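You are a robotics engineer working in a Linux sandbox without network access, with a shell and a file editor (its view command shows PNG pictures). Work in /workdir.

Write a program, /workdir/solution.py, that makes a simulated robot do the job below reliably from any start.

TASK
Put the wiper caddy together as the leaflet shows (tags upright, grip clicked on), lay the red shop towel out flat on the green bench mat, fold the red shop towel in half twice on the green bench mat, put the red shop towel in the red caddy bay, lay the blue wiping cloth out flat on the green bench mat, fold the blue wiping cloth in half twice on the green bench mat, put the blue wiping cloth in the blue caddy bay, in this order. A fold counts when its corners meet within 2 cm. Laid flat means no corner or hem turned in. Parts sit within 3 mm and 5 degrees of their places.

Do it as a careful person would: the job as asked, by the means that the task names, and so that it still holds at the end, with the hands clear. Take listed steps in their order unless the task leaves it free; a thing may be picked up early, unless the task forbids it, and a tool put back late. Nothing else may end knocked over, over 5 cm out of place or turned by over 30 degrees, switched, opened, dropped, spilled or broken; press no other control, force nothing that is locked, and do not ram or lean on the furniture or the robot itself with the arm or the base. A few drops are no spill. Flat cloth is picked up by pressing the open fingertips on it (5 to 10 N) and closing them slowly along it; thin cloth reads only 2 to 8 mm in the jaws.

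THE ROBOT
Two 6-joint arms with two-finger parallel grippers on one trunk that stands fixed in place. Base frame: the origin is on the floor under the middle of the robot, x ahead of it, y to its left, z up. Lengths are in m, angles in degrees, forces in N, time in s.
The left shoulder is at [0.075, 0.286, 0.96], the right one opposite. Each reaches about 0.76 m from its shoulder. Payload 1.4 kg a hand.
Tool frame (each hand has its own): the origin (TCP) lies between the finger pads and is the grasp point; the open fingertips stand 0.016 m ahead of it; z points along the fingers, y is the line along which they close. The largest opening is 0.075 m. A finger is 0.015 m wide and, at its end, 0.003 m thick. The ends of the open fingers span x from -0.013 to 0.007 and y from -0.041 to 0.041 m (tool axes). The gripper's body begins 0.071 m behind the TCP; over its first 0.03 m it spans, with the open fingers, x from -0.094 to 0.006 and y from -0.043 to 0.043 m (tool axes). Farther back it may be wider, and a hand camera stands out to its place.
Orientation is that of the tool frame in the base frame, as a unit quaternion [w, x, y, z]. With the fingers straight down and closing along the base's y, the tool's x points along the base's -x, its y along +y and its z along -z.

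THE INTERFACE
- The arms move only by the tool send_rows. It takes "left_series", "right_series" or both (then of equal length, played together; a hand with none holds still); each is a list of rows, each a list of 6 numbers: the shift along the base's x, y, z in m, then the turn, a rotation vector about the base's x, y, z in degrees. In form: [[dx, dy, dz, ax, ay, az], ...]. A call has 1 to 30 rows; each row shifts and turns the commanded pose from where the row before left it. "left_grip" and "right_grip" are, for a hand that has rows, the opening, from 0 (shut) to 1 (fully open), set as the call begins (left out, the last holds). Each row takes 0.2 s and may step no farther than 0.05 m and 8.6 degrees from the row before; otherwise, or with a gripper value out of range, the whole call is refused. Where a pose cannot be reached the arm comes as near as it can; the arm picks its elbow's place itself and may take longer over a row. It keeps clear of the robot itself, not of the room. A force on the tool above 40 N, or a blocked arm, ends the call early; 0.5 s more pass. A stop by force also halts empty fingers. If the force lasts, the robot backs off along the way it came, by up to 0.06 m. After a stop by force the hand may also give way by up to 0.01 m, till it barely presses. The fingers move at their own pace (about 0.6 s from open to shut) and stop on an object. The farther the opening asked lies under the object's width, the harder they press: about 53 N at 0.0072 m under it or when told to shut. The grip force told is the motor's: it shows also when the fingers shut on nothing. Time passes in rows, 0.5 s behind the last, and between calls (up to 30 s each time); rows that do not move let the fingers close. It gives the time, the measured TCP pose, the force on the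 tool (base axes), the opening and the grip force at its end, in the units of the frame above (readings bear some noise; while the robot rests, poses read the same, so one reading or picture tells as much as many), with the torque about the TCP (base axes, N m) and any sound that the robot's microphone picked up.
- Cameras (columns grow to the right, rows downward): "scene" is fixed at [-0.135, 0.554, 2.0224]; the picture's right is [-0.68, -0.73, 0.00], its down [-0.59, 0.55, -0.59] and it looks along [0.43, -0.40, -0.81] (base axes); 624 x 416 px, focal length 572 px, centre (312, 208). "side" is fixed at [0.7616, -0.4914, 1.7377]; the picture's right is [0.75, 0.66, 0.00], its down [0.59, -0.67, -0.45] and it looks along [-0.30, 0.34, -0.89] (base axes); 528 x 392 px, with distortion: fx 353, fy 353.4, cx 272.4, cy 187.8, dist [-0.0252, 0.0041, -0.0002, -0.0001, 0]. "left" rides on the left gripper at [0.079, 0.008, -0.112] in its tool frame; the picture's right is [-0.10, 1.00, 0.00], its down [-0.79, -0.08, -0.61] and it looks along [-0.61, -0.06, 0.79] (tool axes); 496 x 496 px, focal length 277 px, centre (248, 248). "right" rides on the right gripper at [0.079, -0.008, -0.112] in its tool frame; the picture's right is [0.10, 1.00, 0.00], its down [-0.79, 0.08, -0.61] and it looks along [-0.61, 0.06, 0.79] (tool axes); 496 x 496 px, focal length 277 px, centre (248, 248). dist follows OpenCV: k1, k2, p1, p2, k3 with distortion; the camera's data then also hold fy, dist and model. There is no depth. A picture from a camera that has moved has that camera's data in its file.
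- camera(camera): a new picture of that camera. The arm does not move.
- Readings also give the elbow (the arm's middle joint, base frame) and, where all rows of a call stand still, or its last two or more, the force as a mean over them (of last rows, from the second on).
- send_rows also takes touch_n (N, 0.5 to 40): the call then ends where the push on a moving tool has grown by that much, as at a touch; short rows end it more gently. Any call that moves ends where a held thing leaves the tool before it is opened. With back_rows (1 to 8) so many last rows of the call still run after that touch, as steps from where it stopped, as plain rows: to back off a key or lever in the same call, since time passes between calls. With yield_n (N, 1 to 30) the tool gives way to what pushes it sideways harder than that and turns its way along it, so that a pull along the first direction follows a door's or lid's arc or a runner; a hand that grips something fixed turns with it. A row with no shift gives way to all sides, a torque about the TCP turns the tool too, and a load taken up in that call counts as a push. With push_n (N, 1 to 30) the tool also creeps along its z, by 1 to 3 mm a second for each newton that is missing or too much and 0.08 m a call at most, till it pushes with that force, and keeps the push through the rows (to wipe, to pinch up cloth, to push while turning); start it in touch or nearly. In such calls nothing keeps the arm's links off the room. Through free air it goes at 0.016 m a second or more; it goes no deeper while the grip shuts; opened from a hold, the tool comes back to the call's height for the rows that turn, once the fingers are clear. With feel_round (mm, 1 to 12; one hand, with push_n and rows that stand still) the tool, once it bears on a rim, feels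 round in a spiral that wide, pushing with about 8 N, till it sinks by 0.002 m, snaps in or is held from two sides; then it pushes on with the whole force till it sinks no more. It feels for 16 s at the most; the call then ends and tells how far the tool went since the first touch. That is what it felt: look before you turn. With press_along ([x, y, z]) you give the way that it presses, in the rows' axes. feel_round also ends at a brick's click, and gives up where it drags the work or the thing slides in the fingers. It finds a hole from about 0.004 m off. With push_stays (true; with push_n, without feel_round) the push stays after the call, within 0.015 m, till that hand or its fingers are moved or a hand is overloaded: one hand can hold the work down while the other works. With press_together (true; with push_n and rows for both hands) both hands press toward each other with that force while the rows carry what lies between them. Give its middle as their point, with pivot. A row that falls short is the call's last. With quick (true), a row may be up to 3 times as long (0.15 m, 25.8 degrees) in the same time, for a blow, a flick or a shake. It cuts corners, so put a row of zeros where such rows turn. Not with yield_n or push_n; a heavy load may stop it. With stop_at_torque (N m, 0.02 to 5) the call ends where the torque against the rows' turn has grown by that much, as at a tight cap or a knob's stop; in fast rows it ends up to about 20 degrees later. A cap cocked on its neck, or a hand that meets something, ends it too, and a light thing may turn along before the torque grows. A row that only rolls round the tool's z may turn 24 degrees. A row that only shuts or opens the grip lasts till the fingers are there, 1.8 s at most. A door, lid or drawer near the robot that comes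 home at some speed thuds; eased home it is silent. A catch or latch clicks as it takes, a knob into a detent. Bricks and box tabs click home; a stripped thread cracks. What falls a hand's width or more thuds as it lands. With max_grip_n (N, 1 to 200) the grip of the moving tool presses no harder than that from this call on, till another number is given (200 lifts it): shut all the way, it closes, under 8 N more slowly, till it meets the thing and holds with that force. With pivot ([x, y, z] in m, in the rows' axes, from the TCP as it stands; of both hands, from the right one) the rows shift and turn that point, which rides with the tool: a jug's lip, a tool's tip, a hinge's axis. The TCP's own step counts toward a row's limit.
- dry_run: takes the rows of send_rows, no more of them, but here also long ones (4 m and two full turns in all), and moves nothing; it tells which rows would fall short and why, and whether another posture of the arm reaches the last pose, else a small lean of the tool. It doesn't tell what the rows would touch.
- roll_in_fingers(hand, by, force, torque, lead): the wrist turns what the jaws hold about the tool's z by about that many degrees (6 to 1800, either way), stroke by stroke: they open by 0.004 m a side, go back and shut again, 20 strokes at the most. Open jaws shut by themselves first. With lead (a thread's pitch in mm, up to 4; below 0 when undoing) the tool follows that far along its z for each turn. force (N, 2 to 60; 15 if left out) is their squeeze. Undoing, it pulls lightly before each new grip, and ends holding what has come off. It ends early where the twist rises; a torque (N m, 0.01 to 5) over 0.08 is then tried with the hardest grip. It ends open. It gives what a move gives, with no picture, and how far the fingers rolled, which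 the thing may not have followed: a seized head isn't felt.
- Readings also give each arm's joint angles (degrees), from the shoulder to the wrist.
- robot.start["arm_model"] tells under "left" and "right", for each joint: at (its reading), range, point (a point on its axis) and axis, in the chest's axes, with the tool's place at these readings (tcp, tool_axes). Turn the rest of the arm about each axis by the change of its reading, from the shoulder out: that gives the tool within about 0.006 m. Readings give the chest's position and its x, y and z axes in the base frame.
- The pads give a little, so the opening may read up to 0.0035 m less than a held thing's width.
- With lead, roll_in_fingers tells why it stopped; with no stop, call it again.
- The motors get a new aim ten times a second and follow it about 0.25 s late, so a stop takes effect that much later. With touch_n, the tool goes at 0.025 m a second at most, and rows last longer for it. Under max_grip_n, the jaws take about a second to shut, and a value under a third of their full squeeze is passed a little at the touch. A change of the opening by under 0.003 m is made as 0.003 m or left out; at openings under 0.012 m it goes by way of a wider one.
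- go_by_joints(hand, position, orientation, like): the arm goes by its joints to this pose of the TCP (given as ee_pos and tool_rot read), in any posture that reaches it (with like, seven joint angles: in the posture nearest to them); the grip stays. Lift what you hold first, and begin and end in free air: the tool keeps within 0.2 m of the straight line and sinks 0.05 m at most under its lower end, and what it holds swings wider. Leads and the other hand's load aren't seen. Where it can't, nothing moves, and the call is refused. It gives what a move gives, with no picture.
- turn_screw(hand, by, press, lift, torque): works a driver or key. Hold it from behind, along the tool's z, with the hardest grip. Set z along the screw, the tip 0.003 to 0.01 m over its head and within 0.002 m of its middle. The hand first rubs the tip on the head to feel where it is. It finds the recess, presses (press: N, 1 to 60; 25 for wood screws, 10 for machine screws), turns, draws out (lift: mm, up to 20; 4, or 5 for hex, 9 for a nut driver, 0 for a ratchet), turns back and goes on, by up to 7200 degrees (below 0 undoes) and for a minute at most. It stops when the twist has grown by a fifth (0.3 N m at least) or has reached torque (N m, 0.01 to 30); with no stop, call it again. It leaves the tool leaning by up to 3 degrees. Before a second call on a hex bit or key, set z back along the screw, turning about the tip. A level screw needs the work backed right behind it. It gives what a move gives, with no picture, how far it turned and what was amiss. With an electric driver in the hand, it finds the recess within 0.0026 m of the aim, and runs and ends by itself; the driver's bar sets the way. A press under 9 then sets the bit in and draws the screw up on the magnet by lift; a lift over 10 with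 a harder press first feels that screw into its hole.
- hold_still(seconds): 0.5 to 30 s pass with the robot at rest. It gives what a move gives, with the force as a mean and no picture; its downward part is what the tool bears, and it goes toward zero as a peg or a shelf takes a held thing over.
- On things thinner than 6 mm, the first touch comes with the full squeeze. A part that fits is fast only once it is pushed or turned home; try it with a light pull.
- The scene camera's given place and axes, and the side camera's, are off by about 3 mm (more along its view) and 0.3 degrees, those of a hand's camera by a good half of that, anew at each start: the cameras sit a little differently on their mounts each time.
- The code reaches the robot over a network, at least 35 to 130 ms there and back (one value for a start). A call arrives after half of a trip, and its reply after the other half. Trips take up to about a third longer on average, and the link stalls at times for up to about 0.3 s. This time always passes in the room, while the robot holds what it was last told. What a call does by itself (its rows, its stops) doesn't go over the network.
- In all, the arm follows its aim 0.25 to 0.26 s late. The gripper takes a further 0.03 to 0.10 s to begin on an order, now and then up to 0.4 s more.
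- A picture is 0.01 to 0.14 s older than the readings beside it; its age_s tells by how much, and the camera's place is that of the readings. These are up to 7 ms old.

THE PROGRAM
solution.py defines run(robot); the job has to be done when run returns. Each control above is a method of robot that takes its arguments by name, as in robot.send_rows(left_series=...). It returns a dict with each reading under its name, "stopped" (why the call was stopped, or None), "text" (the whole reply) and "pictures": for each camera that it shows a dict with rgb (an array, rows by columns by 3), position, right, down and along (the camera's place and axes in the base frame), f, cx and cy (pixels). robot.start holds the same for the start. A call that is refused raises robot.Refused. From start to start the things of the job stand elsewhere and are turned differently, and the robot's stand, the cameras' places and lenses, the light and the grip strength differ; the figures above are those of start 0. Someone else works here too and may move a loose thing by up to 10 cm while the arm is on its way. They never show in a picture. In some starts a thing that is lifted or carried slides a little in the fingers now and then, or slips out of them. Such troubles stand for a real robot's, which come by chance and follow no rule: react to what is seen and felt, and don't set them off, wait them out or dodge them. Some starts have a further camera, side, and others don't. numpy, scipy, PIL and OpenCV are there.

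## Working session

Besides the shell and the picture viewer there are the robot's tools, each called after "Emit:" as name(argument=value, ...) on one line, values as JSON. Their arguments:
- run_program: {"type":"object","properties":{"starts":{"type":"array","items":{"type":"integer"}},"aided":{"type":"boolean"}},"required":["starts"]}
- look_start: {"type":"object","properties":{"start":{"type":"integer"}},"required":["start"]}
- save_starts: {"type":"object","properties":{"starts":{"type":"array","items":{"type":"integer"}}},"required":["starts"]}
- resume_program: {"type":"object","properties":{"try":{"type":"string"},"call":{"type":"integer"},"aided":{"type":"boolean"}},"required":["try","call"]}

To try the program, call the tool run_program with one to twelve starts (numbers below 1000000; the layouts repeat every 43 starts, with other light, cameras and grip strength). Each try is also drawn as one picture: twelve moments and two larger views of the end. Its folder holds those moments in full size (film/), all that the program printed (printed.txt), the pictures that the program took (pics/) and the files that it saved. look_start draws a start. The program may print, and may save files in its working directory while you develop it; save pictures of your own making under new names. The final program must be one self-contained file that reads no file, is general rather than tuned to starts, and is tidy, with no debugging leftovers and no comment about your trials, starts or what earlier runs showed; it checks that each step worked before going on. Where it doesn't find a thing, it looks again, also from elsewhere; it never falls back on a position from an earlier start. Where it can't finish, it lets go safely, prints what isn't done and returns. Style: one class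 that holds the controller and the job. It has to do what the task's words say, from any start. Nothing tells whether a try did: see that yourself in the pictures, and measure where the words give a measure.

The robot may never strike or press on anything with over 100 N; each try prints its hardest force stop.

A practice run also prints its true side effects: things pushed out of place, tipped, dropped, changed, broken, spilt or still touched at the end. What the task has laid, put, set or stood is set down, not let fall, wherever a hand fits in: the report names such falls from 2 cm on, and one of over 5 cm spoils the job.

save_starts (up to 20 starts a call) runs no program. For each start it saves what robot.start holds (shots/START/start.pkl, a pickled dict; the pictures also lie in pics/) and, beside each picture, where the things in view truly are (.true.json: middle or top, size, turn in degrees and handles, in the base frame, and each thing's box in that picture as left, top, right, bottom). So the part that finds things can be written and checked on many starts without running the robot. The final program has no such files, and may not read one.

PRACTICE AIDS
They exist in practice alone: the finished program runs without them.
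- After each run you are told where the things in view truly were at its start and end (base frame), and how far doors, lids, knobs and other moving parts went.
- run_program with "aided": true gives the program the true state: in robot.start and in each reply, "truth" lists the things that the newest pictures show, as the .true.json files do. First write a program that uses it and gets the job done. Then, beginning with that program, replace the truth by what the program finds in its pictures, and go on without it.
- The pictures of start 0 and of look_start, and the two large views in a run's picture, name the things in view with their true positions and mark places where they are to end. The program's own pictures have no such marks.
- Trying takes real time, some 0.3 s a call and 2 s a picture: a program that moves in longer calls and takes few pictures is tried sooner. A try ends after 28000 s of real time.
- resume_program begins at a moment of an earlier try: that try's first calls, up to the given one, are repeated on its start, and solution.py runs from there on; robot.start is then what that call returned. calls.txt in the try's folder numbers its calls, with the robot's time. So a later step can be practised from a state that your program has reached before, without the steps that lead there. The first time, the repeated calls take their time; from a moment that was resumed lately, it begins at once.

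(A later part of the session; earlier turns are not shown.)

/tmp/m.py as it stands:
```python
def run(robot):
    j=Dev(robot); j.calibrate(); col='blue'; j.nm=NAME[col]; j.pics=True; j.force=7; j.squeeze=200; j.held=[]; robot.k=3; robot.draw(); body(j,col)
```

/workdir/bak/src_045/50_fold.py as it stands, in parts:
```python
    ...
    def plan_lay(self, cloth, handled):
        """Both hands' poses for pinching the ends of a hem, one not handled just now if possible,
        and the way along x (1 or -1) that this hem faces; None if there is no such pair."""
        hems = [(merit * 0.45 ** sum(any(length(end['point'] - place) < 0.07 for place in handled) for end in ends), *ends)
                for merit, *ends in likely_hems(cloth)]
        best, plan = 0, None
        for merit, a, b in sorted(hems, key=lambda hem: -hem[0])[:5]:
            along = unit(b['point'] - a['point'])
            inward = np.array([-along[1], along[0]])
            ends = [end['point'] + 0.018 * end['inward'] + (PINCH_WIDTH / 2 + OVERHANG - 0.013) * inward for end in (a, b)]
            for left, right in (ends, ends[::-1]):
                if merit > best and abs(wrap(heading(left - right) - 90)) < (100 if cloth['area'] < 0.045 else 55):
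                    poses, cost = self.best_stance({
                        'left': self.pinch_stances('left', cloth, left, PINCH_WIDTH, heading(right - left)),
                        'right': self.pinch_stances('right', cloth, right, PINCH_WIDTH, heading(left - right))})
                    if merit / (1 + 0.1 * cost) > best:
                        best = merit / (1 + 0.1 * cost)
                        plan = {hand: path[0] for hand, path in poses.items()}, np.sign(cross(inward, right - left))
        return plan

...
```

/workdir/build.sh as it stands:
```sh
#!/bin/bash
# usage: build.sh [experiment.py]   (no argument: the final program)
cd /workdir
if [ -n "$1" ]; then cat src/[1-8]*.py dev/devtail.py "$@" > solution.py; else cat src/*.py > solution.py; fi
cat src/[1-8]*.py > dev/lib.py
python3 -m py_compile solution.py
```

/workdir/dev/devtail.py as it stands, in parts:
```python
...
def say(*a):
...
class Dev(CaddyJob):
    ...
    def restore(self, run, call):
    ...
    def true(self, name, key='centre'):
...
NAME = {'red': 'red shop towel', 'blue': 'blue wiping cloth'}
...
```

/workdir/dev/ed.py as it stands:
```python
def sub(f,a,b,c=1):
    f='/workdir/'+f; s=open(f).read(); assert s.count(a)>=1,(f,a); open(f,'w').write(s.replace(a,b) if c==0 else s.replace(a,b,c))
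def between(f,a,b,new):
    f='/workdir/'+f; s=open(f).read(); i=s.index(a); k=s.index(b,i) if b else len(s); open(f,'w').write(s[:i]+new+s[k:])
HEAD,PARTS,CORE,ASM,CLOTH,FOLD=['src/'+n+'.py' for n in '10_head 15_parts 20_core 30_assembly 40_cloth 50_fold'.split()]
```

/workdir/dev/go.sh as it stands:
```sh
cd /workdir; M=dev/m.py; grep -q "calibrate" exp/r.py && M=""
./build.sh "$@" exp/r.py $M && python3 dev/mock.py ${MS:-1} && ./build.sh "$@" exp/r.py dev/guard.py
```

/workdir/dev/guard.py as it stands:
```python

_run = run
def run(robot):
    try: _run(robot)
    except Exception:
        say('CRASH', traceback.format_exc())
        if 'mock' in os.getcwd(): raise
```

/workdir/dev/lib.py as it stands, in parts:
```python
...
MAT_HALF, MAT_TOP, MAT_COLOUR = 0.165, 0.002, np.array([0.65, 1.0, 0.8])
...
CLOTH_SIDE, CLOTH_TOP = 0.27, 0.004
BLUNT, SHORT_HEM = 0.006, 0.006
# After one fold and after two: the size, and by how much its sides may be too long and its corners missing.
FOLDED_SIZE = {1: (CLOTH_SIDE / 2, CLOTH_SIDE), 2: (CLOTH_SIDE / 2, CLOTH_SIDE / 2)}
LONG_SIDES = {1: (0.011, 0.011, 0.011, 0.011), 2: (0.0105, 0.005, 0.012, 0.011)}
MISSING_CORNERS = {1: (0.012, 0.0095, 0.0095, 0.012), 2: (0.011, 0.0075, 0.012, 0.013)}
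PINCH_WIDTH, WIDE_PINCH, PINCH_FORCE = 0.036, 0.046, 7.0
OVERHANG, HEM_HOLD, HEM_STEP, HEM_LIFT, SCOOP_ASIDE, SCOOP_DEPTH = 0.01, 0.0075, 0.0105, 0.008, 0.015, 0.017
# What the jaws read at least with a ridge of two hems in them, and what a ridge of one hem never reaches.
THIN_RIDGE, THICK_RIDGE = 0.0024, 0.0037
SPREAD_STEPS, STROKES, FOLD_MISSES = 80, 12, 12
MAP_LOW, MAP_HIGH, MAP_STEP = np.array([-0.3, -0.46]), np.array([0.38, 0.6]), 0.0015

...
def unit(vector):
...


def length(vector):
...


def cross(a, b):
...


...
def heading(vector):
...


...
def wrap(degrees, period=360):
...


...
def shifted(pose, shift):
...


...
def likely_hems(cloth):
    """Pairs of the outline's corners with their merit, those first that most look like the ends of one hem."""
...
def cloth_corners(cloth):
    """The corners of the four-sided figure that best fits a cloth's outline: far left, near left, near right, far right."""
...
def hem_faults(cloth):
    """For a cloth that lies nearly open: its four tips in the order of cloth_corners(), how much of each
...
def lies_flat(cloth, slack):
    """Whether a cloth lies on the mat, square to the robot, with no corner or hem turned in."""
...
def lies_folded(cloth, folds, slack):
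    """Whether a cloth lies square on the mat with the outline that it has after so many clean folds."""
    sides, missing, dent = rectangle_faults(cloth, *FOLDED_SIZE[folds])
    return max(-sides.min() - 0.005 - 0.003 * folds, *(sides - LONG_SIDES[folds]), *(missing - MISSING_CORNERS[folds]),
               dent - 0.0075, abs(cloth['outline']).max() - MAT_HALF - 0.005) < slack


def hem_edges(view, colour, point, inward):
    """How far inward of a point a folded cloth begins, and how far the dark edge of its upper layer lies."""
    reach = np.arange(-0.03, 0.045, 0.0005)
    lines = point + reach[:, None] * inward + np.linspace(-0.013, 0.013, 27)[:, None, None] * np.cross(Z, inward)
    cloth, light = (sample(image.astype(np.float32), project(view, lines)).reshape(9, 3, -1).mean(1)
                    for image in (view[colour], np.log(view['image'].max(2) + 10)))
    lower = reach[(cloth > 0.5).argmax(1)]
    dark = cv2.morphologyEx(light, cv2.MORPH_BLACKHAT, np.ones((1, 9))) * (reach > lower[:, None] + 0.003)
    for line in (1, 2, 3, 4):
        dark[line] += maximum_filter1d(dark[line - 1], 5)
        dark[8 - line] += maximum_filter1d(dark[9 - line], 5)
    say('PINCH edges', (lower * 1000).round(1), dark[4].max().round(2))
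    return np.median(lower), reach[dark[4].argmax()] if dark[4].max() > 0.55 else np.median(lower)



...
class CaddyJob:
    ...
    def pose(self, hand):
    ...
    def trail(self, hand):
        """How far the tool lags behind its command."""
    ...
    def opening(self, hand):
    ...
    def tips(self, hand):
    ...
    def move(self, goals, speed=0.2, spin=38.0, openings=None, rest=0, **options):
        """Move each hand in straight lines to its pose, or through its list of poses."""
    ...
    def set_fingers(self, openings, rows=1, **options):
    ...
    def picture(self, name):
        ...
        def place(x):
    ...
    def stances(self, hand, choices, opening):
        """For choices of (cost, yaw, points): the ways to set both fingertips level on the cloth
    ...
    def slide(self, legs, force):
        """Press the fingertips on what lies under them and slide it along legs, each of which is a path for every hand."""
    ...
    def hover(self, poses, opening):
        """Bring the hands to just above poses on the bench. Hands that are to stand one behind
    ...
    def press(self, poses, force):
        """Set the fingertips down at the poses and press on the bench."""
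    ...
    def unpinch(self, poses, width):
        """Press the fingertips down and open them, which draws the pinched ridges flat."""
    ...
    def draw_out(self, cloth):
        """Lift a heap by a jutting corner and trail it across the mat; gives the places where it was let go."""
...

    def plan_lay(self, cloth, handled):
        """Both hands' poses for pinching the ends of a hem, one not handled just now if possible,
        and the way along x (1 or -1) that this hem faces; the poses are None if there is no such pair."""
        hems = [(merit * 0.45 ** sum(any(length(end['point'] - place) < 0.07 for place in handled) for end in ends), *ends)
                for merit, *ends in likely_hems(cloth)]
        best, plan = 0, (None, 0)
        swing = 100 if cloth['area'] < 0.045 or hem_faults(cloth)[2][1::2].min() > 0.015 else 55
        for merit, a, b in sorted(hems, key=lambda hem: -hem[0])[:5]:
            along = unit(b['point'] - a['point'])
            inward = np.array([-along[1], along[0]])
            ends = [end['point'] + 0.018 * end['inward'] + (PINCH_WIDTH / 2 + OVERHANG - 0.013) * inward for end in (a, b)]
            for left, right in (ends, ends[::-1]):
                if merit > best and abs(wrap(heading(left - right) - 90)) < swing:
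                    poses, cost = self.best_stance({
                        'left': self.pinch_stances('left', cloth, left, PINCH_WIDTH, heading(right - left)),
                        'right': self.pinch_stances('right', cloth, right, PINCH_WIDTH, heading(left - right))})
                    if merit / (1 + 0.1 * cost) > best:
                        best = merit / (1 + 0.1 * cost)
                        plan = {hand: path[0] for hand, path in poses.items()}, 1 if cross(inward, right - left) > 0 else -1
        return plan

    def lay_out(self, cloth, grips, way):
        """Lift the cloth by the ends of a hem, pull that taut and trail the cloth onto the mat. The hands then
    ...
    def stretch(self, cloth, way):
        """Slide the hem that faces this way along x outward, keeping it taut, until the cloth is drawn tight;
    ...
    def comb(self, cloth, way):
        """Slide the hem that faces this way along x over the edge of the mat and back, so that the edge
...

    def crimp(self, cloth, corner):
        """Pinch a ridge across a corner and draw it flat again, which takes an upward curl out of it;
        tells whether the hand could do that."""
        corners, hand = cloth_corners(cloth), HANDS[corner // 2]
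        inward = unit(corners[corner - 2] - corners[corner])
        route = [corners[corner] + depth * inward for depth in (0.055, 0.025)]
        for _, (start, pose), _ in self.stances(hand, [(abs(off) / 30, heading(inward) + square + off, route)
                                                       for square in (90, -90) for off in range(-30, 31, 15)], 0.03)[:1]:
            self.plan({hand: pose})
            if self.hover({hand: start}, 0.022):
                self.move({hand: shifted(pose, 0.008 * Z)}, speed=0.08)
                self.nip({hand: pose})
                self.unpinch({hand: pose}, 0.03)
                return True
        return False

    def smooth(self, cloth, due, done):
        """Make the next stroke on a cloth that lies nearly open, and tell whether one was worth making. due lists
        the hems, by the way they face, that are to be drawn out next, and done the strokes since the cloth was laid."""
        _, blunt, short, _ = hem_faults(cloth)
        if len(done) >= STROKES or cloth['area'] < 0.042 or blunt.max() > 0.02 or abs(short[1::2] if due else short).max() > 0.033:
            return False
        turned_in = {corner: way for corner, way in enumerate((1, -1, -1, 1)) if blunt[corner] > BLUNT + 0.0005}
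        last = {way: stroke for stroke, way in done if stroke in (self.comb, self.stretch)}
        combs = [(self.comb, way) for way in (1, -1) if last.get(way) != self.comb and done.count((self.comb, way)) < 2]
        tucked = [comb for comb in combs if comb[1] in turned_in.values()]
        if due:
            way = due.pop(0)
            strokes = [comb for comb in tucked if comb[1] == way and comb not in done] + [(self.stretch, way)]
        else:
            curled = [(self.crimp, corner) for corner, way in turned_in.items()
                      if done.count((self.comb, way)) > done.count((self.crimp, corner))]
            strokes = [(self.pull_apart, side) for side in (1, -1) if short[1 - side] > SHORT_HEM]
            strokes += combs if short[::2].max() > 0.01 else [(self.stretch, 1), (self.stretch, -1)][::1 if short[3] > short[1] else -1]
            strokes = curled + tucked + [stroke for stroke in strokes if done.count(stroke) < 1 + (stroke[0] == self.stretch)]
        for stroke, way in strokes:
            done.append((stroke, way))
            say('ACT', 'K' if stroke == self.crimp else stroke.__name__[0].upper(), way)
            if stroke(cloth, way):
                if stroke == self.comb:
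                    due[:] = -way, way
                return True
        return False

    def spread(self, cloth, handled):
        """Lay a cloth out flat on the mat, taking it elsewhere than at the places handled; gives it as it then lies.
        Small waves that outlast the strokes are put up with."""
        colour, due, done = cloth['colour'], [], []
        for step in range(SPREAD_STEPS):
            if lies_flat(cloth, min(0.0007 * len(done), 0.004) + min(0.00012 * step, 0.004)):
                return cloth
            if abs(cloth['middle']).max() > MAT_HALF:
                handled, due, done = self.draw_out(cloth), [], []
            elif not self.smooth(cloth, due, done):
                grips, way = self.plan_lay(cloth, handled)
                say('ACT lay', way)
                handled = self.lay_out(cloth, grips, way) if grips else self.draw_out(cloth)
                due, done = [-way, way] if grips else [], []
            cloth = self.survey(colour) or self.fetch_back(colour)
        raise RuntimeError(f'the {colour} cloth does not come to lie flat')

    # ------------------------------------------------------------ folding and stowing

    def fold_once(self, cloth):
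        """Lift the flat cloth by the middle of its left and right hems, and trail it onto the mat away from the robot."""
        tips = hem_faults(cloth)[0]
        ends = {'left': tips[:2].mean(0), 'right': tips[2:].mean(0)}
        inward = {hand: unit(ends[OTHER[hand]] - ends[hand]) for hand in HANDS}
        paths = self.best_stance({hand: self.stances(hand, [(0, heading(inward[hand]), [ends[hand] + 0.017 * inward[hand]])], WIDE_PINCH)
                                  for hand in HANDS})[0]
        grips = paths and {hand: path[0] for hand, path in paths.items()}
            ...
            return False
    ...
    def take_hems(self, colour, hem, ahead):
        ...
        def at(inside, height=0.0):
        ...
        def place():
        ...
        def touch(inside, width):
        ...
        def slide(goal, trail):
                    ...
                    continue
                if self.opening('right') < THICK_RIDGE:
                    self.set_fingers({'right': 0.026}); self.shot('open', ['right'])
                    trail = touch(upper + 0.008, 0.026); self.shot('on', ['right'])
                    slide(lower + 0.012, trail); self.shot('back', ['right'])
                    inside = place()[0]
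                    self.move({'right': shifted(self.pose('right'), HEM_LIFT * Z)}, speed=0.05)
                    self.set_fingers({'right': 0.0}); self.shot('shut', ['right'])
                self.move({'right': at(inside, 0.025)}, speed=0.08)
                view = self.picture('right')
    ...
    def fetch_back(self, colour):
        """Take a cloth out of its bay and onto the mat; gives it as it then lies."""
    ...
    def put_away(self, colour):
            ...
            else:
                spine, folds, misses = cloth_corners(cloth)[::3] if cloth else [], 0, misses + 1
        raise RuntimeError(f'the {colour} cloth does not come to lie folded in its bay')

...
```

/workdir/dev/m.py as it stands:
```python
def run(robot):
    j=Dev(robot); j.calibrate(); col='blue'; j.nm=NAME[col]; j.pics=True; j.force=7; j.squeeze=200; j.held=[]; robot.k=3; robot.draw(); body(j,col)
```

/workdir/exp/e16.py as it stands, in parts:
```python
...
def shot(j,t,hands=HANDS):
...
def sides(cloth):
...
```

```bash
cd /workdir; cp -r src bak/src_060; cat > /tmp/e.py <<'EOF'
from ed import *
sub(HEAD,"2: (0.0105, 0.005, 0.012, 0.011)}","2: (0.015, 0.0095, 0.008, 0.011)}")
sub(HEAD,"2: (0.011, 0.0075, 0.012, 0.013)}","2: (0.013, 0.0085, 0.012, 0.013)}")
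sub(HEAD,"0.0105, 0.008, 0.015, 0.017","0.0105, 0.007, 0.018, 0.017")
between(HEAD,"# What the jaws read at least","MAP_LOW, MAP_HIGH","""# What the jaws read at least with a ridge of two hems in them.
TWO_HEMS = 0.0024
SPREAD_STEPS, STROKES, FOLD_MISSES = 70, 11, 12
""")
between(HEAD,"    return max(-sides.min() - 0.005","\n\ndef hem_edges","""    return max(-sides.min() - 0.0075 * folds, *(sides - LONG_SIDES[folds]), *(missing - MISSING_CORNERS[folds]),
               missing.sum() / 2 - 0.012, dent - 0.006 - 0.0015 * folds, abs(cloth['outline']).max() - MAT_HALF - 0.005) < slack
""")
sub(FOLD,"THIN_RIDGE","TWO_HEMS")
between(FOLD,"                if self.opening('right') < THICK_RIDGE:","                self.move({'right': at(inside, 0.025)}","""                self.set_fingers({'right': 0.026}); self.shot('open', ['right'])
                slide(lower + 0.012, touch(upper + 0.008, 0.026)); self.shot('back', ['right'])
                inside = place()[0]
                self.move({'right': shifted(self.pose('right'), HEM_LIFT * Z)}, speed=0.05)
                self.set_fingers({'right': 0.0}); self.shot('shut', ['right'])
""")
sub(FOLD,"        tips = hem_faults(cloth)[0]\n        ends = {'left'","        tips = hem_faults(cloth)[0] - [0.0015, 0]\n        ends = {'left'")
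between(FOLD,"    def plan_lay(","        best, plan = 0, (None, 0)",'''    def plan_lay(self, cloth, handled, turned=0):
        """Both hands' poses for pinching the ends of a hem, if possible away from the places handled, such that laying it
        turns the cloth clockwise by about so much; and the way along x (1 or -1) that this hem will face. None if there is none."""
        hems = [(merit * 0.45 ** sum(length(end['point'] - place) < 0.07 for end in ends for place in handled), *ends)
                for merit, *ends in likely_hems(cloth)]
''')
sub(FOLD,"best, plan = 0, (None, 0)","best, plan = 0, None")
sub(FOLD,"abs(wrap(heading(left - right) - 90)) < swing","abs(wrap(heading(left - right) - 90 - turned)) < swing")
between(FOLD,"    def crimp(","    # ------------------------------------------------------------ folding and stowing",'''    def smooth(self, cloth, due, done):
        """Make the next stroke on a cloth that lies nearly open, and tell whether one was worth making. due lists
        the hems, by the way they face, that are to be drawn out next, and done the strokes since the cloth was laid."""
        _, blunt, short, _ = hem_faults(cloth)
        if len(done) >= STROKES or cloth['area'] < 0.042 or blunt.max() > 0.02 or abs(short[1::2] if due else short).max() > 0.033:
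            return False
        combs = [(self.comb, way) for way in (1, -1) if (self.comb, way) not in done]
        strokes = [(comb, way) for comb, way in combs if np.roll(blunt, 2 - way)[:2].max() > BLUNT + 0.0005]
        if due:
            way = due.pop(0)
            strokes = [comb for comb in strokes if comb[1] == way] + [(self.stretch, way)]
        elif blunt.max() < CURLED:
            more = [(self.pull_apart, side) for side in (1, -1) if short[1 - side] > SHORT_HEM]
            more += combs if short[::2].max() > 0.01 else [(self.stretch, 1), (self.stretch, -1)][::1 if short[3] > short[1] else -1]
            strokes += [stroke for stroke in more if done.count(stroke) < 1 + (stroke[0] == self.stretch)]
        for stroke, way in strokes:
            done.append((stroke, way))
            say('ACT', stroke.__name__[0].upper(), way)
            if stroke(cloth, way):
                if stroke == self.comb:
                    due[:] = -way, way
                return True
        return False

    def spread(self, cloth, handled):
        """Lay a cloth out flat on the mat, taking it elsewhere than at the places handled; gives it as it then lies.
        With a corner that outlasts the combing it is laid anew at right angles. Small waves that remain are put up with."""
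        colour, due, done = cloth['colour'], [], []
        for step in range(SPREAD_STEPS):
            if lies_flat(cloth, min(0.0007 * len(done), 0.004) + 0.004 * (step / 30) ** 2):
                return cloth
            if abs(cloth['middle']).max() > MAT_HALF:
                handled, due, done = self.draw_out(cloth), [], []
            elif not self.smooth(cloth, due, done):
                blunt = hem_faults(cloth)[1]
                curled = CURLED < blunt.max() < 0.02 and len(done) > 2 and not due
                plan = curled and self.plan_lay(cloth, [], 90 if blunt.argmax() % 2 else -90) or self.plan_lay(cloth, handled)
                say('ACT lay', plan and plan[1], 'Q' * int(curled))
                handled = self.lay_out(cloth, *plan) if plan else self.draw_out(cloth)
                due, done = [-plan[1], plan[1]] if plan else [], []
            cloth = self.survey(colour) or self.fetch_back(colour)
        raise RuntimeError(f'the {colour} cloth does not come to lie flat')

''')
sub(HEAD,"BLUNT, SHORT_HEM = 0.006, 0.006","BLUNT, CURLED, SHORT_HEM = 0.006, 0.008, 0.006")
sub(FOLD,"cloth_corners(cloth)[::3] if cloth else []","2 * list(cloth_corners(cloth)[::3]) if cloth else []")
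EOF
cd dev; PYTHONPATH=.:$PYTHONPATH python3 /tmp/e.py; cd ..; cat > exp/r.py <<'EOF'
class Late(Exception): pass
def body(j,col):
    survey=j.survey; t0=j.reading['time']
    def timed(c):
        r=survey(c)
        if j.reading['time']-t0>150: raise Late
        return r
    Dev.survey=lambda self,c: timed(c)
    try:
        cloth=j.survey(col); plan=j.plan_lay(cloth,[],90); say('ACT lay',plan and plan[1],'Q'); say('ALT',(j.plan_lay(cloth,[],-90) or [0,0])[1])
        h=j.lay_out(cloth,*plan); j.spread(j.survey(col),h)
    except Late: pass
def run(robot):
    j=Dev(robot); j.restore('057_start317',256); j.nm=NAME['blue']; body(j,'blue')
EOF
bash dev/go.sh 2>&1 | tail -3; cd dev; python3 t69.py 2 055 056 057 | awk '{printf "%s%s ", $3, ($4=="OK"?"+":"-")}'
```

```text
ok sim 200 real 26
17+ 15- 27- 20+ 13+ 33+ 16+ 10+ 9+ 32- 18- 32- 40- 13+ 21+ 10+ 26- 12+ 14+ 11+ 29- 16+ 24- 17- 25- 38- 30- 17+ 21- 21+ 17+ 9+ 16+ 29- 9+ 17+ 34- 27- 
```

```bash
cd /workdir; cat src/20_core.py
```

```text
class CaddyJob:
    """The controller for both arms, and the job that it does with them."""

    def __init__(self, robot):
        self.robot = robot
        self.reading = robot.start
        self.bench = (BENCH_HEIGHT * Z, np.eye(3))
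        self.caddy = self.leaflet = None
        self.parts = {}
        self.empty_bays = list(BAY_X)
        self.overview = []
        self.random = np.random.default_rng(0)
        self.command = {hand: self.read_pose(hand) for hand in HANDS}
        self.joints = {hand: arm_joints(hand, self.command[hand])[0] for hand in HANDS}
        self.play = {hand: np.zeros(6) for hand in HANDS}
        self.error = {hand: np.zeros(len(ERROR_SPREAD)) for hand in HANDS}
        self.doubt = {hand: np.diag(ERROR_SPREAD ** 2) for hand in HANDS}
        self.mount_shift = {hand: np.zeros(3) for hand in HANDS}
        self.mount = {hand: compose(inverse(self.read_pose(hand)), self.given_camera(robot.start['pictures'][hand]))
                      for hand in HANDS}
        self.gains = dict.fromkeys(robot.start['pictures'])
        self.fixed = {name: None for name in robot.start['pictures'] if name not in HANDS}

    # ------------------------------------------------------------ where the hands are

    def read_pose(self, hand):
        """The tool's pose in the base frame as the motors tell it."""
        w, x, y, z = self.reading[hand + '_tool_rot']
        return np.array(self.reading[hand + '_ee_pos'], float), Rotation.from_quat([x, y, z, w]).as_matrix()

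    def to_bench(self, hand, pose):
        """Where the tool truly is when the motors read this pose."""
        error = error_terms(hand, pose, self.play[hand]) @ self.error[hand]
        return compose(inverse(self.bench), nudged(pose, error))

    def to_motors(self, hand, pose, rounds=2):
        """What the motors read when the tool truly has this pose."""
        read = true = compose(self.bench, pose)
        for _ in range(rounds):
            read = nudged(true, -error_terms(hand, read, self.play[hand]) @ self.error[hand])
        return read

    def pose(self, hand):
        return self.to_bench(hand, self.read_pose(hand))

    def aim(self, hand):
        return self.to_bench(hand, self.command[hand])

    def trail(self, hand):
        """How far the tool lags behind its command."""
        return self.aim(hand)[0] - self.pose(hand)[0]

    def opening(self, hand):
        return self.reading[hand + '_opening']

    def shoulder(self, hand):
        return carried(inverse(self.bench), ARM_FOOT * [1, SIDE[hand], 1])

    def bearing(self, hand, point):
        return heading(point - self.shoulder(hand))

    def room(self, hand, pose):
        """The least room, in degrees, that a joint has left at this pose."""
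        return np.degrees(arm_joints(hand, self.to_motors(hand, pose, 1))[1])

    def within_reach(self, hand, pose, room=2.0, ahead=0.0):
        """The pose, leaning toward or away from the shoulder as little as the arm needs,
        about the point that lies so far ahead of the TCP."""
        read = self.to_motors(hand, pose, 1)
        axis = np.radians(toward(self.bearing(hand, pose[0] - pose[1] @ WRIST_TO_TCP) - 90))
        best = -np.inf, 0
        for lean in sorted(range(-40, 91, 2), key=abs):
            leaning = nudged(read, np.r_[0, 0, 0, lean * self.bench[1] @ axis], carried(read, ahead * Z))
            left = np.degrees(arm_joints(hand, leaning)[1])
            if left >= min(room, best[0] + 0.5):
                best = left, lean
            if left >= room:
                break
        return nudged(pose, np.r_[0, 0, 0, best[1] * axis], carried(pose, ahead * Z))

    def balls(self, hand, pose):
        centres, radii = arm_balls(hand, compose(self.bench, pose))
        return carried(inverse(self.bench), centres), radii

    def trunk_gap(self, hand, pose):
        centres, radii = arm_balls(hand, compose(self.bench, pose))
        return (np.maximum(centres[:, 0] - TRUNK_FRONT, centres[:, 2] - TRUNK_TOP) - radii)[:len(HAND_BALLS) + 2].min()

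    def pushing(self, hand, pose, force):
        """The command under which the soft joints hold this pose while the fingertips exert the force."""
        axes, points, tool = arm_axes(hand, arm_joints(hand, self.to_motors(hand, pose))[0])
        give = np.cross(axes, carried(tool, FINGERTIP * Z) - points) @ (self.bench[1] @ force) / JOINT_STIFFNESS
        return self.to_bench(hand, nudged(tool, give @ np.c_[np.cross(axes, tool[0] - points), axes]))

    def arm_gap(self, poses):
        """The least distance between the two arms; a hand that is not named stays where it is."""
        return ball_gap(*[self.balls(hand, poses.get(hand) or self.pose(hand)) for hand in HANDS])

    def clear_of_each_other(self, poses):
        """The poses, leaning apart about their fingertips as little as the arms need."""
        for lean in range(0, 50, 2):
            leaning = {hand: nudged(pose, np.r_[0, 0, 0, np.radians(lean) * toward(-90 - 75 * SIDE[hand])],
                                    carried(pose, FINGERTIP * Z)) for hand, pose in poses.items()}
            if self.arm_gap(leaning) > 0.012:
                return leaning
        return poses

    def reach_down(self, hand, point, yaw=None, room=4.0):
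        """The most upright pose at a point; the yaw follows the arm unless it is given."""
        point = np.asarray(point, float)
        yaw = self.bearing(hand, point) if yaw is None else yaw
        return self.within_reach(hand, (point, hand_rotation(yaw)), room)

    def tips(self, hand):
        return carried(self.pose(hand), FINGERTIP * Z)

    def tips_pose(self, hand, point, rotation):
        """A pose with the fingertips at a point, as near the rotation as the arm can reach."""
        return self.within_reach(hand, (point - FINGERTIP * rotation[:, 2], rotation), 4.0, FINGERTIP)

    # ------------------------------------------------------------ moving

    def send(self, paths, openings=None, **options):
        """Run the hands through poses given as the motors read them; tells whether they got through."""
        count = len(next(iter(paths.values())))
        for part in np.array_split(np.arange(count), -(-count // 30)):
            poses = {hand: [self.command[hand]] + [path[i] for i in part] for hand, path in paths.items()}
            arguments = dict(options)
            for hand, path in poses.items():
                arguments[hand + '_series'] = [np.r_[b[0] - a[0], np.degrees(to_rotvec(b[1] @ a[1].T))].tolist()
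                                               for a, b in zip(path, path[1:])]
            for hand, width in (openings or {}).items():
                arguments[hand + '_grip'] = float(np.clip(width / FULL_OPENING, 0, 1))
            self.note(self.robot.send_rows(**arguments))
            short = re.search(r'\brows? (\d+)', self.reading['text'])
            for hand, path in poses.items():
                if 'lies on the row' in self.reading['text']:
                    line = [nudged(a, share * np.r_[b[0] - a[0], to_rotvec(b[1] @ a[1].T)])
                            for a, b in zip(path, path[1:]) for share in np.linspace(0, 1, 21)]
                    self.command[hand] = min(line, key=lambda pose: length(pose[0] - self.reading[hand + '_ee_pos']))
                elif self.reading['stopped']:
                    self.command[hand] = self.read_pose(hand)
                else:
                    self.command[hand] = path[min(int(short.group(1)), len(part))] if short else path[-1]
                    lack = re.search(hand + r' hand out of reach.*?short by ([\d.]+) m and ([\d.]+) deg', self.reading['text'])
                    if lack:
                        way = twist_between(self.command[hand], self.read_pose(hand)).reshape(2, 3)
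                        share = np.minimum(1, np.array(lack.groups(), float) * [1, np.pi / 180] / (length(way) + 1e-9))
                        self.command[hand] = nudged(self.command[hand], (way * share[:, None]).ravel())
            if self.reading['stopped'] or short:
                return False
        return True

    def note(self, reading):
        """Take in a reading, and follow on which side of its backlash each joint lies."""
        self.reading = reading
        for hand in HANDS:
            q = arm_joints(hand, self.read_pose(hand))[0]
            self.play[hand] = np.clip(self.play[hand] + (q - self.joints[hand]) / 0.004, -1, 1)
            self.joints[hand] = q

    def wrist_state(self, hand, pose):
        """Swing and yaw of a pose, the yaw counted so that the wrist never has to pass its stop."""
        swing, yaw = swing_and_yaw(pose[1])
        middle = self.bearing(hand, pose[0] - pose[1] @ WRIST_TO_TCP)
        return np.r_[np.degrees(swing), middle + wrap(yaw - middle)]

    def move(self, goals, speed=0.2, spin=38.0, openings=None, rest=0, **options):
        """Move each hand in straight lines to its pose, or through its list of poses."""
        routes = {hand: [self.aim(hand)] + (goal if isinstance(goal, list) else [goal]) for hand, goal in goals.items()}
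        paths = {hand: [] for hand in routes}
        for leg in range(len(next(iter(routes.values()))) - 1):
            ends = {hand: [np.r_[pose[0], self.wrist_state(hand, pose)] for pose in route[leg:leg + 2]]
                    for hand, route in routes.items()}
            seconds = max(max(length(b[:3] - a[:3]) / speed, length(b[3:] - a[3:]) / spin) for a, b in ends.values())
            rows = int(seconds / 0.2 + 0.98) or 1
            for row in range(rows):
                poses = {}
                for hand, (a, b) in ends.items():
                    state = a + (b - a) * (row + 1) / rows
                    rotation = from_rotvec(np.radians(state[3:6])) @ hand_rotation(state[6])
                    out = (state[:3] - self.shoulder(hand)) * [1, 1, 0]
                    position = state[:3] + max(0, NEAREST_REACH - length(out)) * unit(out)
                    poses[hand] = self.within_reach(hand, (position, rotation), 1.0)
                for hand, pose in self.clear_of_each_other(poses).items():
                    paths[hand].append(self.inside_stops(hand, self.to_motors(hand, pose)))
        paths = self.subdivided(paths, 3 if options.get('quick') else 1)
        return self.send({hand: path + path[-1:] * rest for hand, path in paths.items()}, openings, **options)

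    @staticmethod
    def inside_stops(hand, pose):
        q, room = arm_joints(hand, pose)
        return pose if room >= 0 else arm_axes(hand, np.clip(q, *JOINT_RANGE.T))[2]

    def move_on(self, goals, **options):
        """A short move that allows for how far each tool now trails its command."""
        trail = {hand: twist_between(self.pose(hand), self.aim(hand)) for hand in goals}
        return self.move({hand: [nudged(pose, trail[hand]) for pose in (goal if isinstance(goal, list) else [goal])]
                          for hand, goal in goals.items()}, **options)

    def subdivided(self, paths, allowance):
        """The paths with further rows put in wherever a step is too long for one."""
        last = {hand: self.command[hand] for hand in paths}
        finer = {hand: [] for hand in paths}
        for poses in zip(*paths.values()):
            steps = {hand: np.r_[pose[0] - last[hand][0], to_rotvec(pose[1] @ last[hand][1].T)]
                     for hand, pose in zip(paths, poses)}
            rows = 1 + int(max(max(length(s[:3]) / 0.049, length(s[3:]) / 0.148) for s in steps.values()) / allowance)
            for hand, step in steps.items():
                finer[hand] += [nudged(last[hand], step * (row + 1) / rows) for row in range(rows)]
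                last[hand] = finer[hand][-1]
        return finer

    def follow(self, steps, **options):
        """Move through steps, each of which gives a pose for every hand that takes part."""
        return self.move({hand: [step[hand] for step in steps] for hand in steps[0]}, **options)

    def shift(self, hands, shift, **options):
        return self.move({hand: shifted(self.aim(hand), shift) for hand in hands}, **options)

    def set_fingers(self, openings, rows=1, **options):
        return self.send({hand: [self.command[hand]] * rows for hand in openings}, openings, **options)

    def park_pose(self, hand):
        return self.reach_down(hand, at_height(self.shoulder(hand) + 0.24 * toward(35 * SIDE[hand]), 0.25))

    def park(self, *hands):
        self.move({hand: self.park_pose(hand) for hand in hands})

    # ------------------------------------------------------------ seeing

    @staticmethod
    def given_camera(picture):
        axes = np.array([picture['right'], picture['down'], picture['along']], float).T
        return np.array(picture['position'], float), Rotation.from_matrix(axes).as_matrix()

    def make_view(self, name, picture):
        """A picture with its colour masks and the best known place of its camera."""
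        lens = picture.get('dist')
        if self.gains[name] is None:
            self.gains[name] = white_balance(picture['rgb'])
        image = picture['rgb'].astype(np.float32) * (1 if self.gains[name] is None else self.gains[name])
        view = {'name': name, 'image': image, **colour_masks(image),
                'focus': np.array([picture['f'], picture.get('fy', picture['f'])], float),
                'centre': np.array([picture['cx'], picture['cy']], float) - 0.5,
                'lens': np.zeros(2) if lens is None else np.array(lens[:2], float)}
        if name in HANDS:
            view['tool'] = self.to_bench(name, compose(self.given_camera(picture), inverse(self.mount[name])))
            view['camera'] = compose(view['tool'], shifted(self.mount[name], self.mount_shift[name]))
        else:
            view['camera'] = self.fixed[name] or compose(inverse(self.bench), self.given_camera(picture))
        balls = [ball for hand in HANDS if hand != name for ball in zip(*self.balls(hand, self.pose(hand)))]
        view['clear'] = 1 - hidden_pixels(view, self.opening(name) if name in HANDS else 0, balls)
        return view

    def picture(self, name):
        return self.make_view(name, self.robot.camera(camera=name)['pictures'][name])

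    def look(self, hand):
        """A picture from a hand, placed by the mat and the caddy in it; the arm's error is learnt from that.
        If it shows the mat far from where that is expected, the arm is given time to settle."""
        terms = np.kron(np.eye(2), self.bench[1].T) @ error_terms(hand, self.read_pose(hand), self.play[hand])
        for patience in (2, 3, 4, 0):
            view = self.picture(hand)
            fits = []
            for doubt in (self.doubt[hand], self.doubt[hand] + np.diag(ERROR_SPREAD ** 2)):
                if not fits or fits[0]['strays'] > 0.2 * fits[0]['support']:
                    covariance = terms @ doubt @ terms.T + np.diag(POSE_NOISE ** 2)
                    fits.append({'doubt': doubt, 'covariance': covariance, **self.register(view, view['tool'][0], covariance)})
            fit = fits[-1] if fits[-1]['support'] > 1.15 * fits[0]['support'] + 25 else fits[0]
            if fit is fits[0] or not patience:
                break
            say('ASTRAY', [(f['support'], f['strays']) for f in fits], np.degrees(fit['twist'][3:]).round(1))
            self.note(self.robot.hold_still(seconds=patience))
        if fit is fits[0] and length(self.read_pose(hand)[0] - self.command[hand][0]) > 0.016:
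            self.command[hand] = self.read_pose(hand)
        spread = fit['doubt'] @ terms.T
        gain = np.linalg.solve(np.eye(6) + fit['information'] @ fit['covariance'], fit['information'])
        self.error[hand] = self.error[hand] + spread @ np.linalg.solve(fit['covariance'], fit['twist'])
        self.doubt[hand] = fit['doubt'] - spread @ ((gain + gain.T) / 2) @ spread.T
        self.caddy = fit['caddy']
        return {**view, 'tool': nudged(view['tool'], fit['twist']), 'camera': fit['camera'], 'caddy moved': fit['caddy moved'], 'support': fit['support']}

    def open_edges(self, view, colour):
        """The outline points of a colour that the caddy's walls and parts do not cause."""
        pixels = outline_points(view, view[colour])
        if self.caddy is None or not len(pixels):
            return pixels
        parts = covered(view, [box_corners(place, PART_SIZE[name]) for name, place in self.parts.items()])
        pixels = pixels[sample(parts, pixels) == 0]
        at_rim = carried(inverse(self.caddy), on_plane(view, pixels, CADDY_TOP))[:, :2]
        outside = (abs(at_rim) - CADDY_HALF).max(1)
        return pixels[outside > 0.015] if colour == 'green' else pixels[outside < -0.012]

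    def register(self, view, about, covariance):
        """Fit the camera's place, and the caddy's, to the edges of the mat and the bays' coloured floors.
        The fit also tells how many of the mat's edge points support it, and how many stray."""
        edges = {colour: self.open_edges(view, colour) for colour in ['green'] + self.empty_bays}

        def places(x):
            return nudged(view['camera'], x[:6], about), self.caddy and nudged(self.caddy, np.array([x[6], x[7], 0, 0, 0, x[8]]))

        def misfit(x):
            camera, caddy = places(x)
            off = [rectangle_misfit(view, edges['green'], camera, (MAT_TOP * Z, np.eye(3)), MAT_HALF)]
            return np.concatenate(off + [rectangle_misfit(view, edges[colour], camera, bay_floor(caddy, colour), PATCH_HALF) + 0.2
                                         for colour in self.empty_bays if caddy])

        joint = np.diag(np.r_[np.zeros(6), 0.002, 0.002, 0.01] ** 2)
        joint[:6, :6] = covariance
        widest = max(4.0, 1.5 * view['focus'][0] * np.sqrt(np.diag(covariance)[3:].max()))
        scales = np.r_[np.geomspace(widest, 0.7, int(4 * np.log(widest / 0.7))), 0.7]
        x, information, off = robust_fit(misfit, joint, scales)
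        if (abs(off) < 1).sum() < 40:
            x, information = 0 * x, 0 * information
        on_mat, on_floors = np.split(abs(off) < 1.5, [len(edges['green'])])
        loose = information[6:, 6:] + np.linalg.inv(joint[6:, 6:])
        return {'twist': x[:6], 'camera': places(x)[0], 'caddy': places(x)[1], 'support': on_mat.sum(), 'strays': (~on_mat).sum(),
                'information': information[:6, :6] - information[:6, 6:] @ np.linalg.solve(loose, information[6:, :6]),
                'caddy moved': (~on_floors).sum() > on_floors.sum() + 25}

    @staticmethod
    def match_rectangles(views, rectangles, low, high, yaws):
        """The level pose that best lays coloured rectangles (colour, x of the middle, half size)
        over what the views show, and the share of them that is seen."""
        step = 0.006
        grid = level_grid(low, high, step, PATCH_TOP)
        seen = {colour: np.max([sample(view[colour], project(view, grid)) for view in views], 0).astype(np.float32)
                for colour, _, _ in rectangles}
        around = level_grid([-0.27, -0.27], [0.271, 0.271], step, 0.0)
        best = None
        for yaw in yaws:
            score = 0
            for colour, middle, half in rectangles:
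                off = (abs((around @ turn(Z, yaw))[..., :2] - [middle, 0]) - half).max(-1)
                kernel = (off < 0) - 0.5 * ((off >= 0) & (off < 0.025))
                score = score + cv2.filter2D(seen[colour], -1, kernel / (off < 0).sum(), borderType=cv2.BORDER_CONSTANT)
            if best is None or score.max() > best[0]:
                best = score.max(), at_height(grid.reshape(-1, 3)[score.argmax()], 0.0), turn(Z, yaw)
        return best[1:], best[0] / len(rectangles)

    def find_mat(self):
        """Set the bench frame on the green mat."""
        views = [self.picture(name) for name in self.fixed]
        for attempt in range(4):
            mat, share = self.match_rectangles(views, [('green', 0.0, MAT_HALF)], (0.0, -0.9), (1.0, 0.9), range(-42, 43, 3))
            if share > 0.75:
                break
            hand = HANDS[attempt % 2]
            self.move({hand: self.reach_down(hand, [0.35, 0.1 * SIDE[hand] * (attempt // 2 * 2 + 1), 0.36])})
            views.append(self.picture(hand))
            self.park(hand)
        else:
            raise RuntimeError('the green mat is not to be seen')
        edges = [outline_points(view, view['green'], 2) for view in views]

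        def place(x):
            return nudged(mat, np.array([x[0], x[1], 0, 0, 0, x[2]]))

        def misfit(x):
            return np.concatenate([rectangle_misfit(view, pixels, view['camera'], shifted(place(x), MAT_TOP * Z), MAT_HALF)
                                   for view, pixels in zip(views, edges)])

        self.bench = compose(self.bench, place(robust_fit(misfit, np.diag([0.02, 0.02, 0.05]) ** 2, [8, 6, 4, 4])[0]))

    def find_caddy(self):
        """Find the caddy by the coloured floors of its bays; gives a view of it."""
        bays = [(colour, x, PATCH_HALF) for colour, x in BAY_X.items()]
        for target in ((0.02, -0.25, 0), (0.1, -0.36, 0), (0.0, -0.14, 0)):
            self.fly({'right': self.view_pose('right', target, 0.46, 0, 14)})
            self.caddy = None
            caddy, share = self.match_rectangles([self.look('right')], bays, (-0.35, -0.7), (0.45, 0.7), range(-180, 180, 4))
            if share > 0.6:
                self.caddy = caddy
                return self.look('right')
        raise RuntimeError('the caddy is not to be seen')

    def view_pose(self, hand, target, distance, yaw=None, slant=8.0):
        """A pose from which the hand's camera sees the target clear of the fingers, slant degrees off plumb."""
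        target = np.asarray(target, float)
        yaw = self.bearing(hand, target) if yaw is None else yaw
        sight = turn(Y, -14) @ Z
        for lean in sorted(range(-45, 70, 3), key=abs):
            rotation = turn(toward(self.bearing(hand, target) - 90), lean) @ hand_rotation(yaw, slant - 14)
            pose = target - rotation @ (distance * sight + self.mount[hand][0]), rotation
            joints, room = arm_joints(hand, self.to_motors(hand, pose, 1))
            if room > 0.05 and joints[2] > STEADY_ELBOW and length((pose[0] - self.shoulder(hand))[:2]) > NEAREST_REACH + 0.02:
                return pose
        return self.reach_down(hand, target + (distance - 0.1) * Z)

    def calibrate(self):
        """Find the mat and the caddy, and learn each arm's and each camera's error from pictures of them."""
        self.park(*HANDS)
        self.find_mat()
        views = []
        for hand in HANDS:
            ahead = self.bearing(hand, np.zeros(3))
            for target, distance, yaw, slant in (((0, 0, 0), 0.46, 0, 14), ((0.02, 0, 0), 0.36, 55, 14),
                                                 ((-0.03, 0, 0), 0.34, -55, 14), ((0, 0.12 * SIDE[hand], 0), 0.36, 0, 35)):
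                self.move({hand: self.view_pose(hand, target, distance, ahead + yaw, slant)})
                views.append(self.look(hand))
            if hand == 'left':
                self.park(hand)
        shift = (np.mean([self.to_motors(hand, (0 * Z, FINGERS_DOWN))[0] for hand in HANDS], 0) - self.bench[0]) * [1, 1, 0]
        self.bench = shifted(self.bench, shift)
        for hand in HANDS:
            self.error[hand][6:9] += shift
        views = [views[0], views[4], self.find_caddy()]
        self.park('right')
        for name in self.fixed:
            view = self.picture(name)
            fit = self.register(view, view['camera'][0], np.diag([0.012] * 3 + [0.008] * 3) ** 2)
            self.fixed[name] = view['camera'] = fit['camera']
            views.append(view)
        self.leaflet = search_leaflet(views)
```

Emit:
resume_program(try="057_start317", call=256, aided=true)

```text
start 317: the program ran to its end; ended at 635 s after 90 calls; force stops 0; side effects: none; picture: runs/061_start317/film.png
truly, at the start (base frame, m): divider middle [0.347, -0.5, 0.788], turned -6.0 degrees; red tag middle [0.522, -0.461, 0.781], turned -8.0 degrees; blue tag middle [0.747, -0.422, 0.781], turned -24.0 degrees; carry grip middle [0.632, -0.074, 0.753], turned -98.0 degrees; red shop towel middle [0.388, 0.307, 0.761], its own corners [[0.415, 0.32, 0.741], [0.474, 0.269, 0.751], [0.316, 0.315, 0.741], [0.346, 0.376, 0.742]], 25% lying open; green bench mat top [0.425, 0.0, 0.742], turned -90.0 degrees; red caddy bay top [0.368, -0.305, 0.744], turned -90.0 degrees; blue wiping cloth middle [0.578, 0.328, 0.762], its own corners [[0.511, 0.318, 0.741], [0.573, 0.254, 0.744], [0.602, 0.239, 0.741], [0.564, 0.438, 0.741]], 21% lying open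; blue caddy bay top [0.562, -0.305, 0.744], turned -90.0 degrees; divider stand middle [0.347, -0.5, 0.753], turned -6.0 degrees; wiper caddy middle [0.465, -0.301, 0.765], turned -90.0 degrees; first tag stand middle [0.522, -0.461, 0.753], turned -8.0 degrees
truly, at the end (base frame, m): divider middle [0.347, -0.5, 0.788], turned -6.0 degrees; red tag middle [0.522, -0.461, 0.781], turned -8.0 degrees; blue tag middle [0.747, -0.422, 0.781], turned -24.0 degrees; carry grip middle [0.632, -0.074, 0.753], turned -98.0 degrees; red shop towel middle [0.388, 0.307, 0.761], its own corners [[0.415, 0.32, 0.741], [0.474, 0.269, 0.751], [0.316, 0.315, 0.741], [0.346, 0.376, 0.742]], 25% lying open; green bench mat top [0.425, 0.0, 0.742], turned -90.0 degrees; red caddy bay top [0.368, -0.305, 0.744], turned -90.0 degrees; blue wiping cloth middle [0.475, -0.01, 0.748], its own corners [[0.582, 0.116, 0.743], [0.536, -0.112, 0.747], [0.36, -0.147, 0.743], [0.367, 0.102, 0.755]], 77% lying open; blue caddy bay top [0.562, -0.305, 0.744], turned -90.0 degrees; divider stand middle [0.347, -0.5, 0.753], turned -6.0 degrees; wiper caddy middle [0.465, -0.301, 0.765], turned -90.0 degrees; first tag stand middle [0.522, -0.461, 0.753], turned -8.0 degrees; leaflet middle [0.799, 0.082, 0.873], turned -95.0 degrees
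```

```bash
cd /workdir; grep "^ACT\|^ALT\|^HANG\|^TOP\|width\|NOWIPE\|STOP" runs/061_start317/dev.txt | cut -c1-150; cd dev; python3 tops.py 061 0.0022 6 317
```

```text
TOP 261 blue 0.0746 1.0 [[1, 10, 1, 1], [14, -1, 3, 0], [4, 13, 4, 2]] t=466
HANG top [[124, 156, 6], [129, -120, 3], [-143, -125, 7], [-137, 142, 19]] [262. 267. 272. 276. 374. 388.]
ACT lay -1 Q
ALT 1
PINCH width 0.209 [0.0022, 0.002] -1 {'left': np.float64(-113.0), 'right': np.float64(-57.0)}
NOWIPE
TOP 273 blue 0.0560 0.75 [[0, 2, 0, 2], [16, 72, 10, 57], [11, 21, 12, 7]] t=491
HANG top [[84, -117, 5], [-181, -112, 1], [-196, 77, 8], [26, 84, 3]] [190. 209. 222. 265. 285. 341.]
ACT lay 1 
PINCH width 0.198 [0.0022, 0.0022] 1 {'left': np.float64(-91.7118786334358), 'right': np.float64(88.28812136638416)}
NOWIPE
TOP 288 blue 0.0587 0.78 [[12, -2, 0, 1], [35, 15, 27, 39], [21, 6, 7, 9]] t=517
HANG top [[143, -109, 3], [-78, -100, 3], [-76, 159, 7], [148, 132, 11]] [221. 226. 241. 259. 324. 346.]
ACT lay -1 
PINCH width 0.223 [0.0022, 0.0022] -1 {'left': np.float64(-90.0662375374119), 'right': np.float64(89.93376246240814)}
TOP 302 blue 0.0611 0.82 [[14, 1, 0, 3], [25, 9, 53, 30], [16, 10, 9, 9]] t=550
HANG top [[66, -138, 3], [-156, -116, 3], [-161, 148, 3], [69, 106, 21]] [223. 234. 245. 264. 317. 365.]
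ACT C 1
TOP 313 blue 0.0591 0.79 [[15, -1, 3, -1], [55, 1, 71, 23], [15, 8, 4, 13]] t=569
HANG top [[144, -144, 4], [-66, -135, 9], [-69, 138, 3], [127, 104, 16]] [199. 210. 249. 273. 307. 353.]
ACT S -1
TOP 323 blue 0.0745 0.99 [[20, -2, 0, 1], [1, -2, 8, 24], [20, 3, 3, 9]] t=585
HANG top [[131, -155, 5], [-138, -151, 4], [-135, 122, 3], [119, 90, 16]] [246. 256. 269. 273. 353. 384.]
ACT S 1
TOP 332 blue 0.0741 0.98 [[14, -1, 0, 1], [1, 0, 6, 20], [17, 3, 4, 5]] t=600
HANG top [[149, -133, 5], [-120, -147, 3], [-131, 127, 3], [125, 116, 15]] [250. 257. 269. 274. 360. 382.]
ACT lay 1 Q
PINCH width 0.203 [0.002, 0.0022] 1 {'left': np.float64(57.0), 'right': np.float64(113.0)}
NOWIPE
TOP 346 blue 0.0576 0.77 [[-3, 17, 5, 6], [56, 16, 41, 50], [5, 24, 6, 10]] t=635
HANG top [[157, 116, 3], [111, -112, 7], [-65, -147, 3], [-58, 102, 15]] [179. 216. 233. 249. 273. 344.]
```

View /workdir/v/a.png

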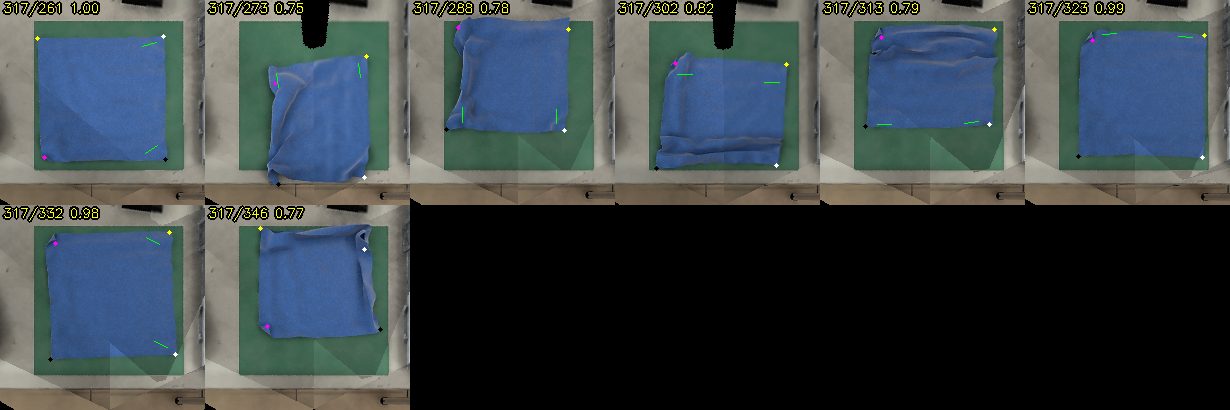

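```bash
cd /workdir; cat > exp/r.py <<'EOF'
def body(j,col):
    cloth=j.survey(col); q=cloth_corners(cloth); k=1; hand='left'; inward=unit(q[k-2]-q[k])
    def tip(t,cam='left'):
        j.picture(cam); c=j.true(j.nm,'own_corners'); p=c[length(c[:,:2]-q[k]).argmin()]; f=j.tips(hand)
        say('TIP',j.robot.n,t,'in %.0f side %.0f z %.0f'%((p[:2]-q[k])@inward*1000,cross(inward,p[:2]-q[k])*1000,p[2]*1000),'finger %.0f %.0f %.0f'%((f[:2]-q[k])@inward*1000,cross(inward,f[:2]-q[k])*1000,f[2]*1000),j.opening(hand))
    route=[q[k]+d*inward for d in (0.06,0.017,0.021)]
    P=j.stances(hand,[(abs(off)/30,heading(inward)+sq+off,route) for sq in (90,-90) for off in range(-30,31,15)],0.04)[0][1]
    j.hover({hand:P[0]},0.04); trail=j.trail(hand)*Z
    j.move({hand:shifted(P[1],0.011*Z+trail)},speed=0.05); tip('end')
    j.press({hand:P[2]},7); tip('press')
    j.set_fingers({hand:0.0}); tip('shut')
    j.unpinch({hand:P[2]},0.04); tip('up')
    cloth=j.survey(col); j.stretch(cloth,-1); tip('S'); j.survey(col)
def run(robot):
    j=Dev(robot); j.restore('057_start317',256); j.nm=NAME['blue']; body(j,'blue')
EOF
bash dev/go.sh 2>&1 | tail -3
```

```text
ok sim 63 real 9
```

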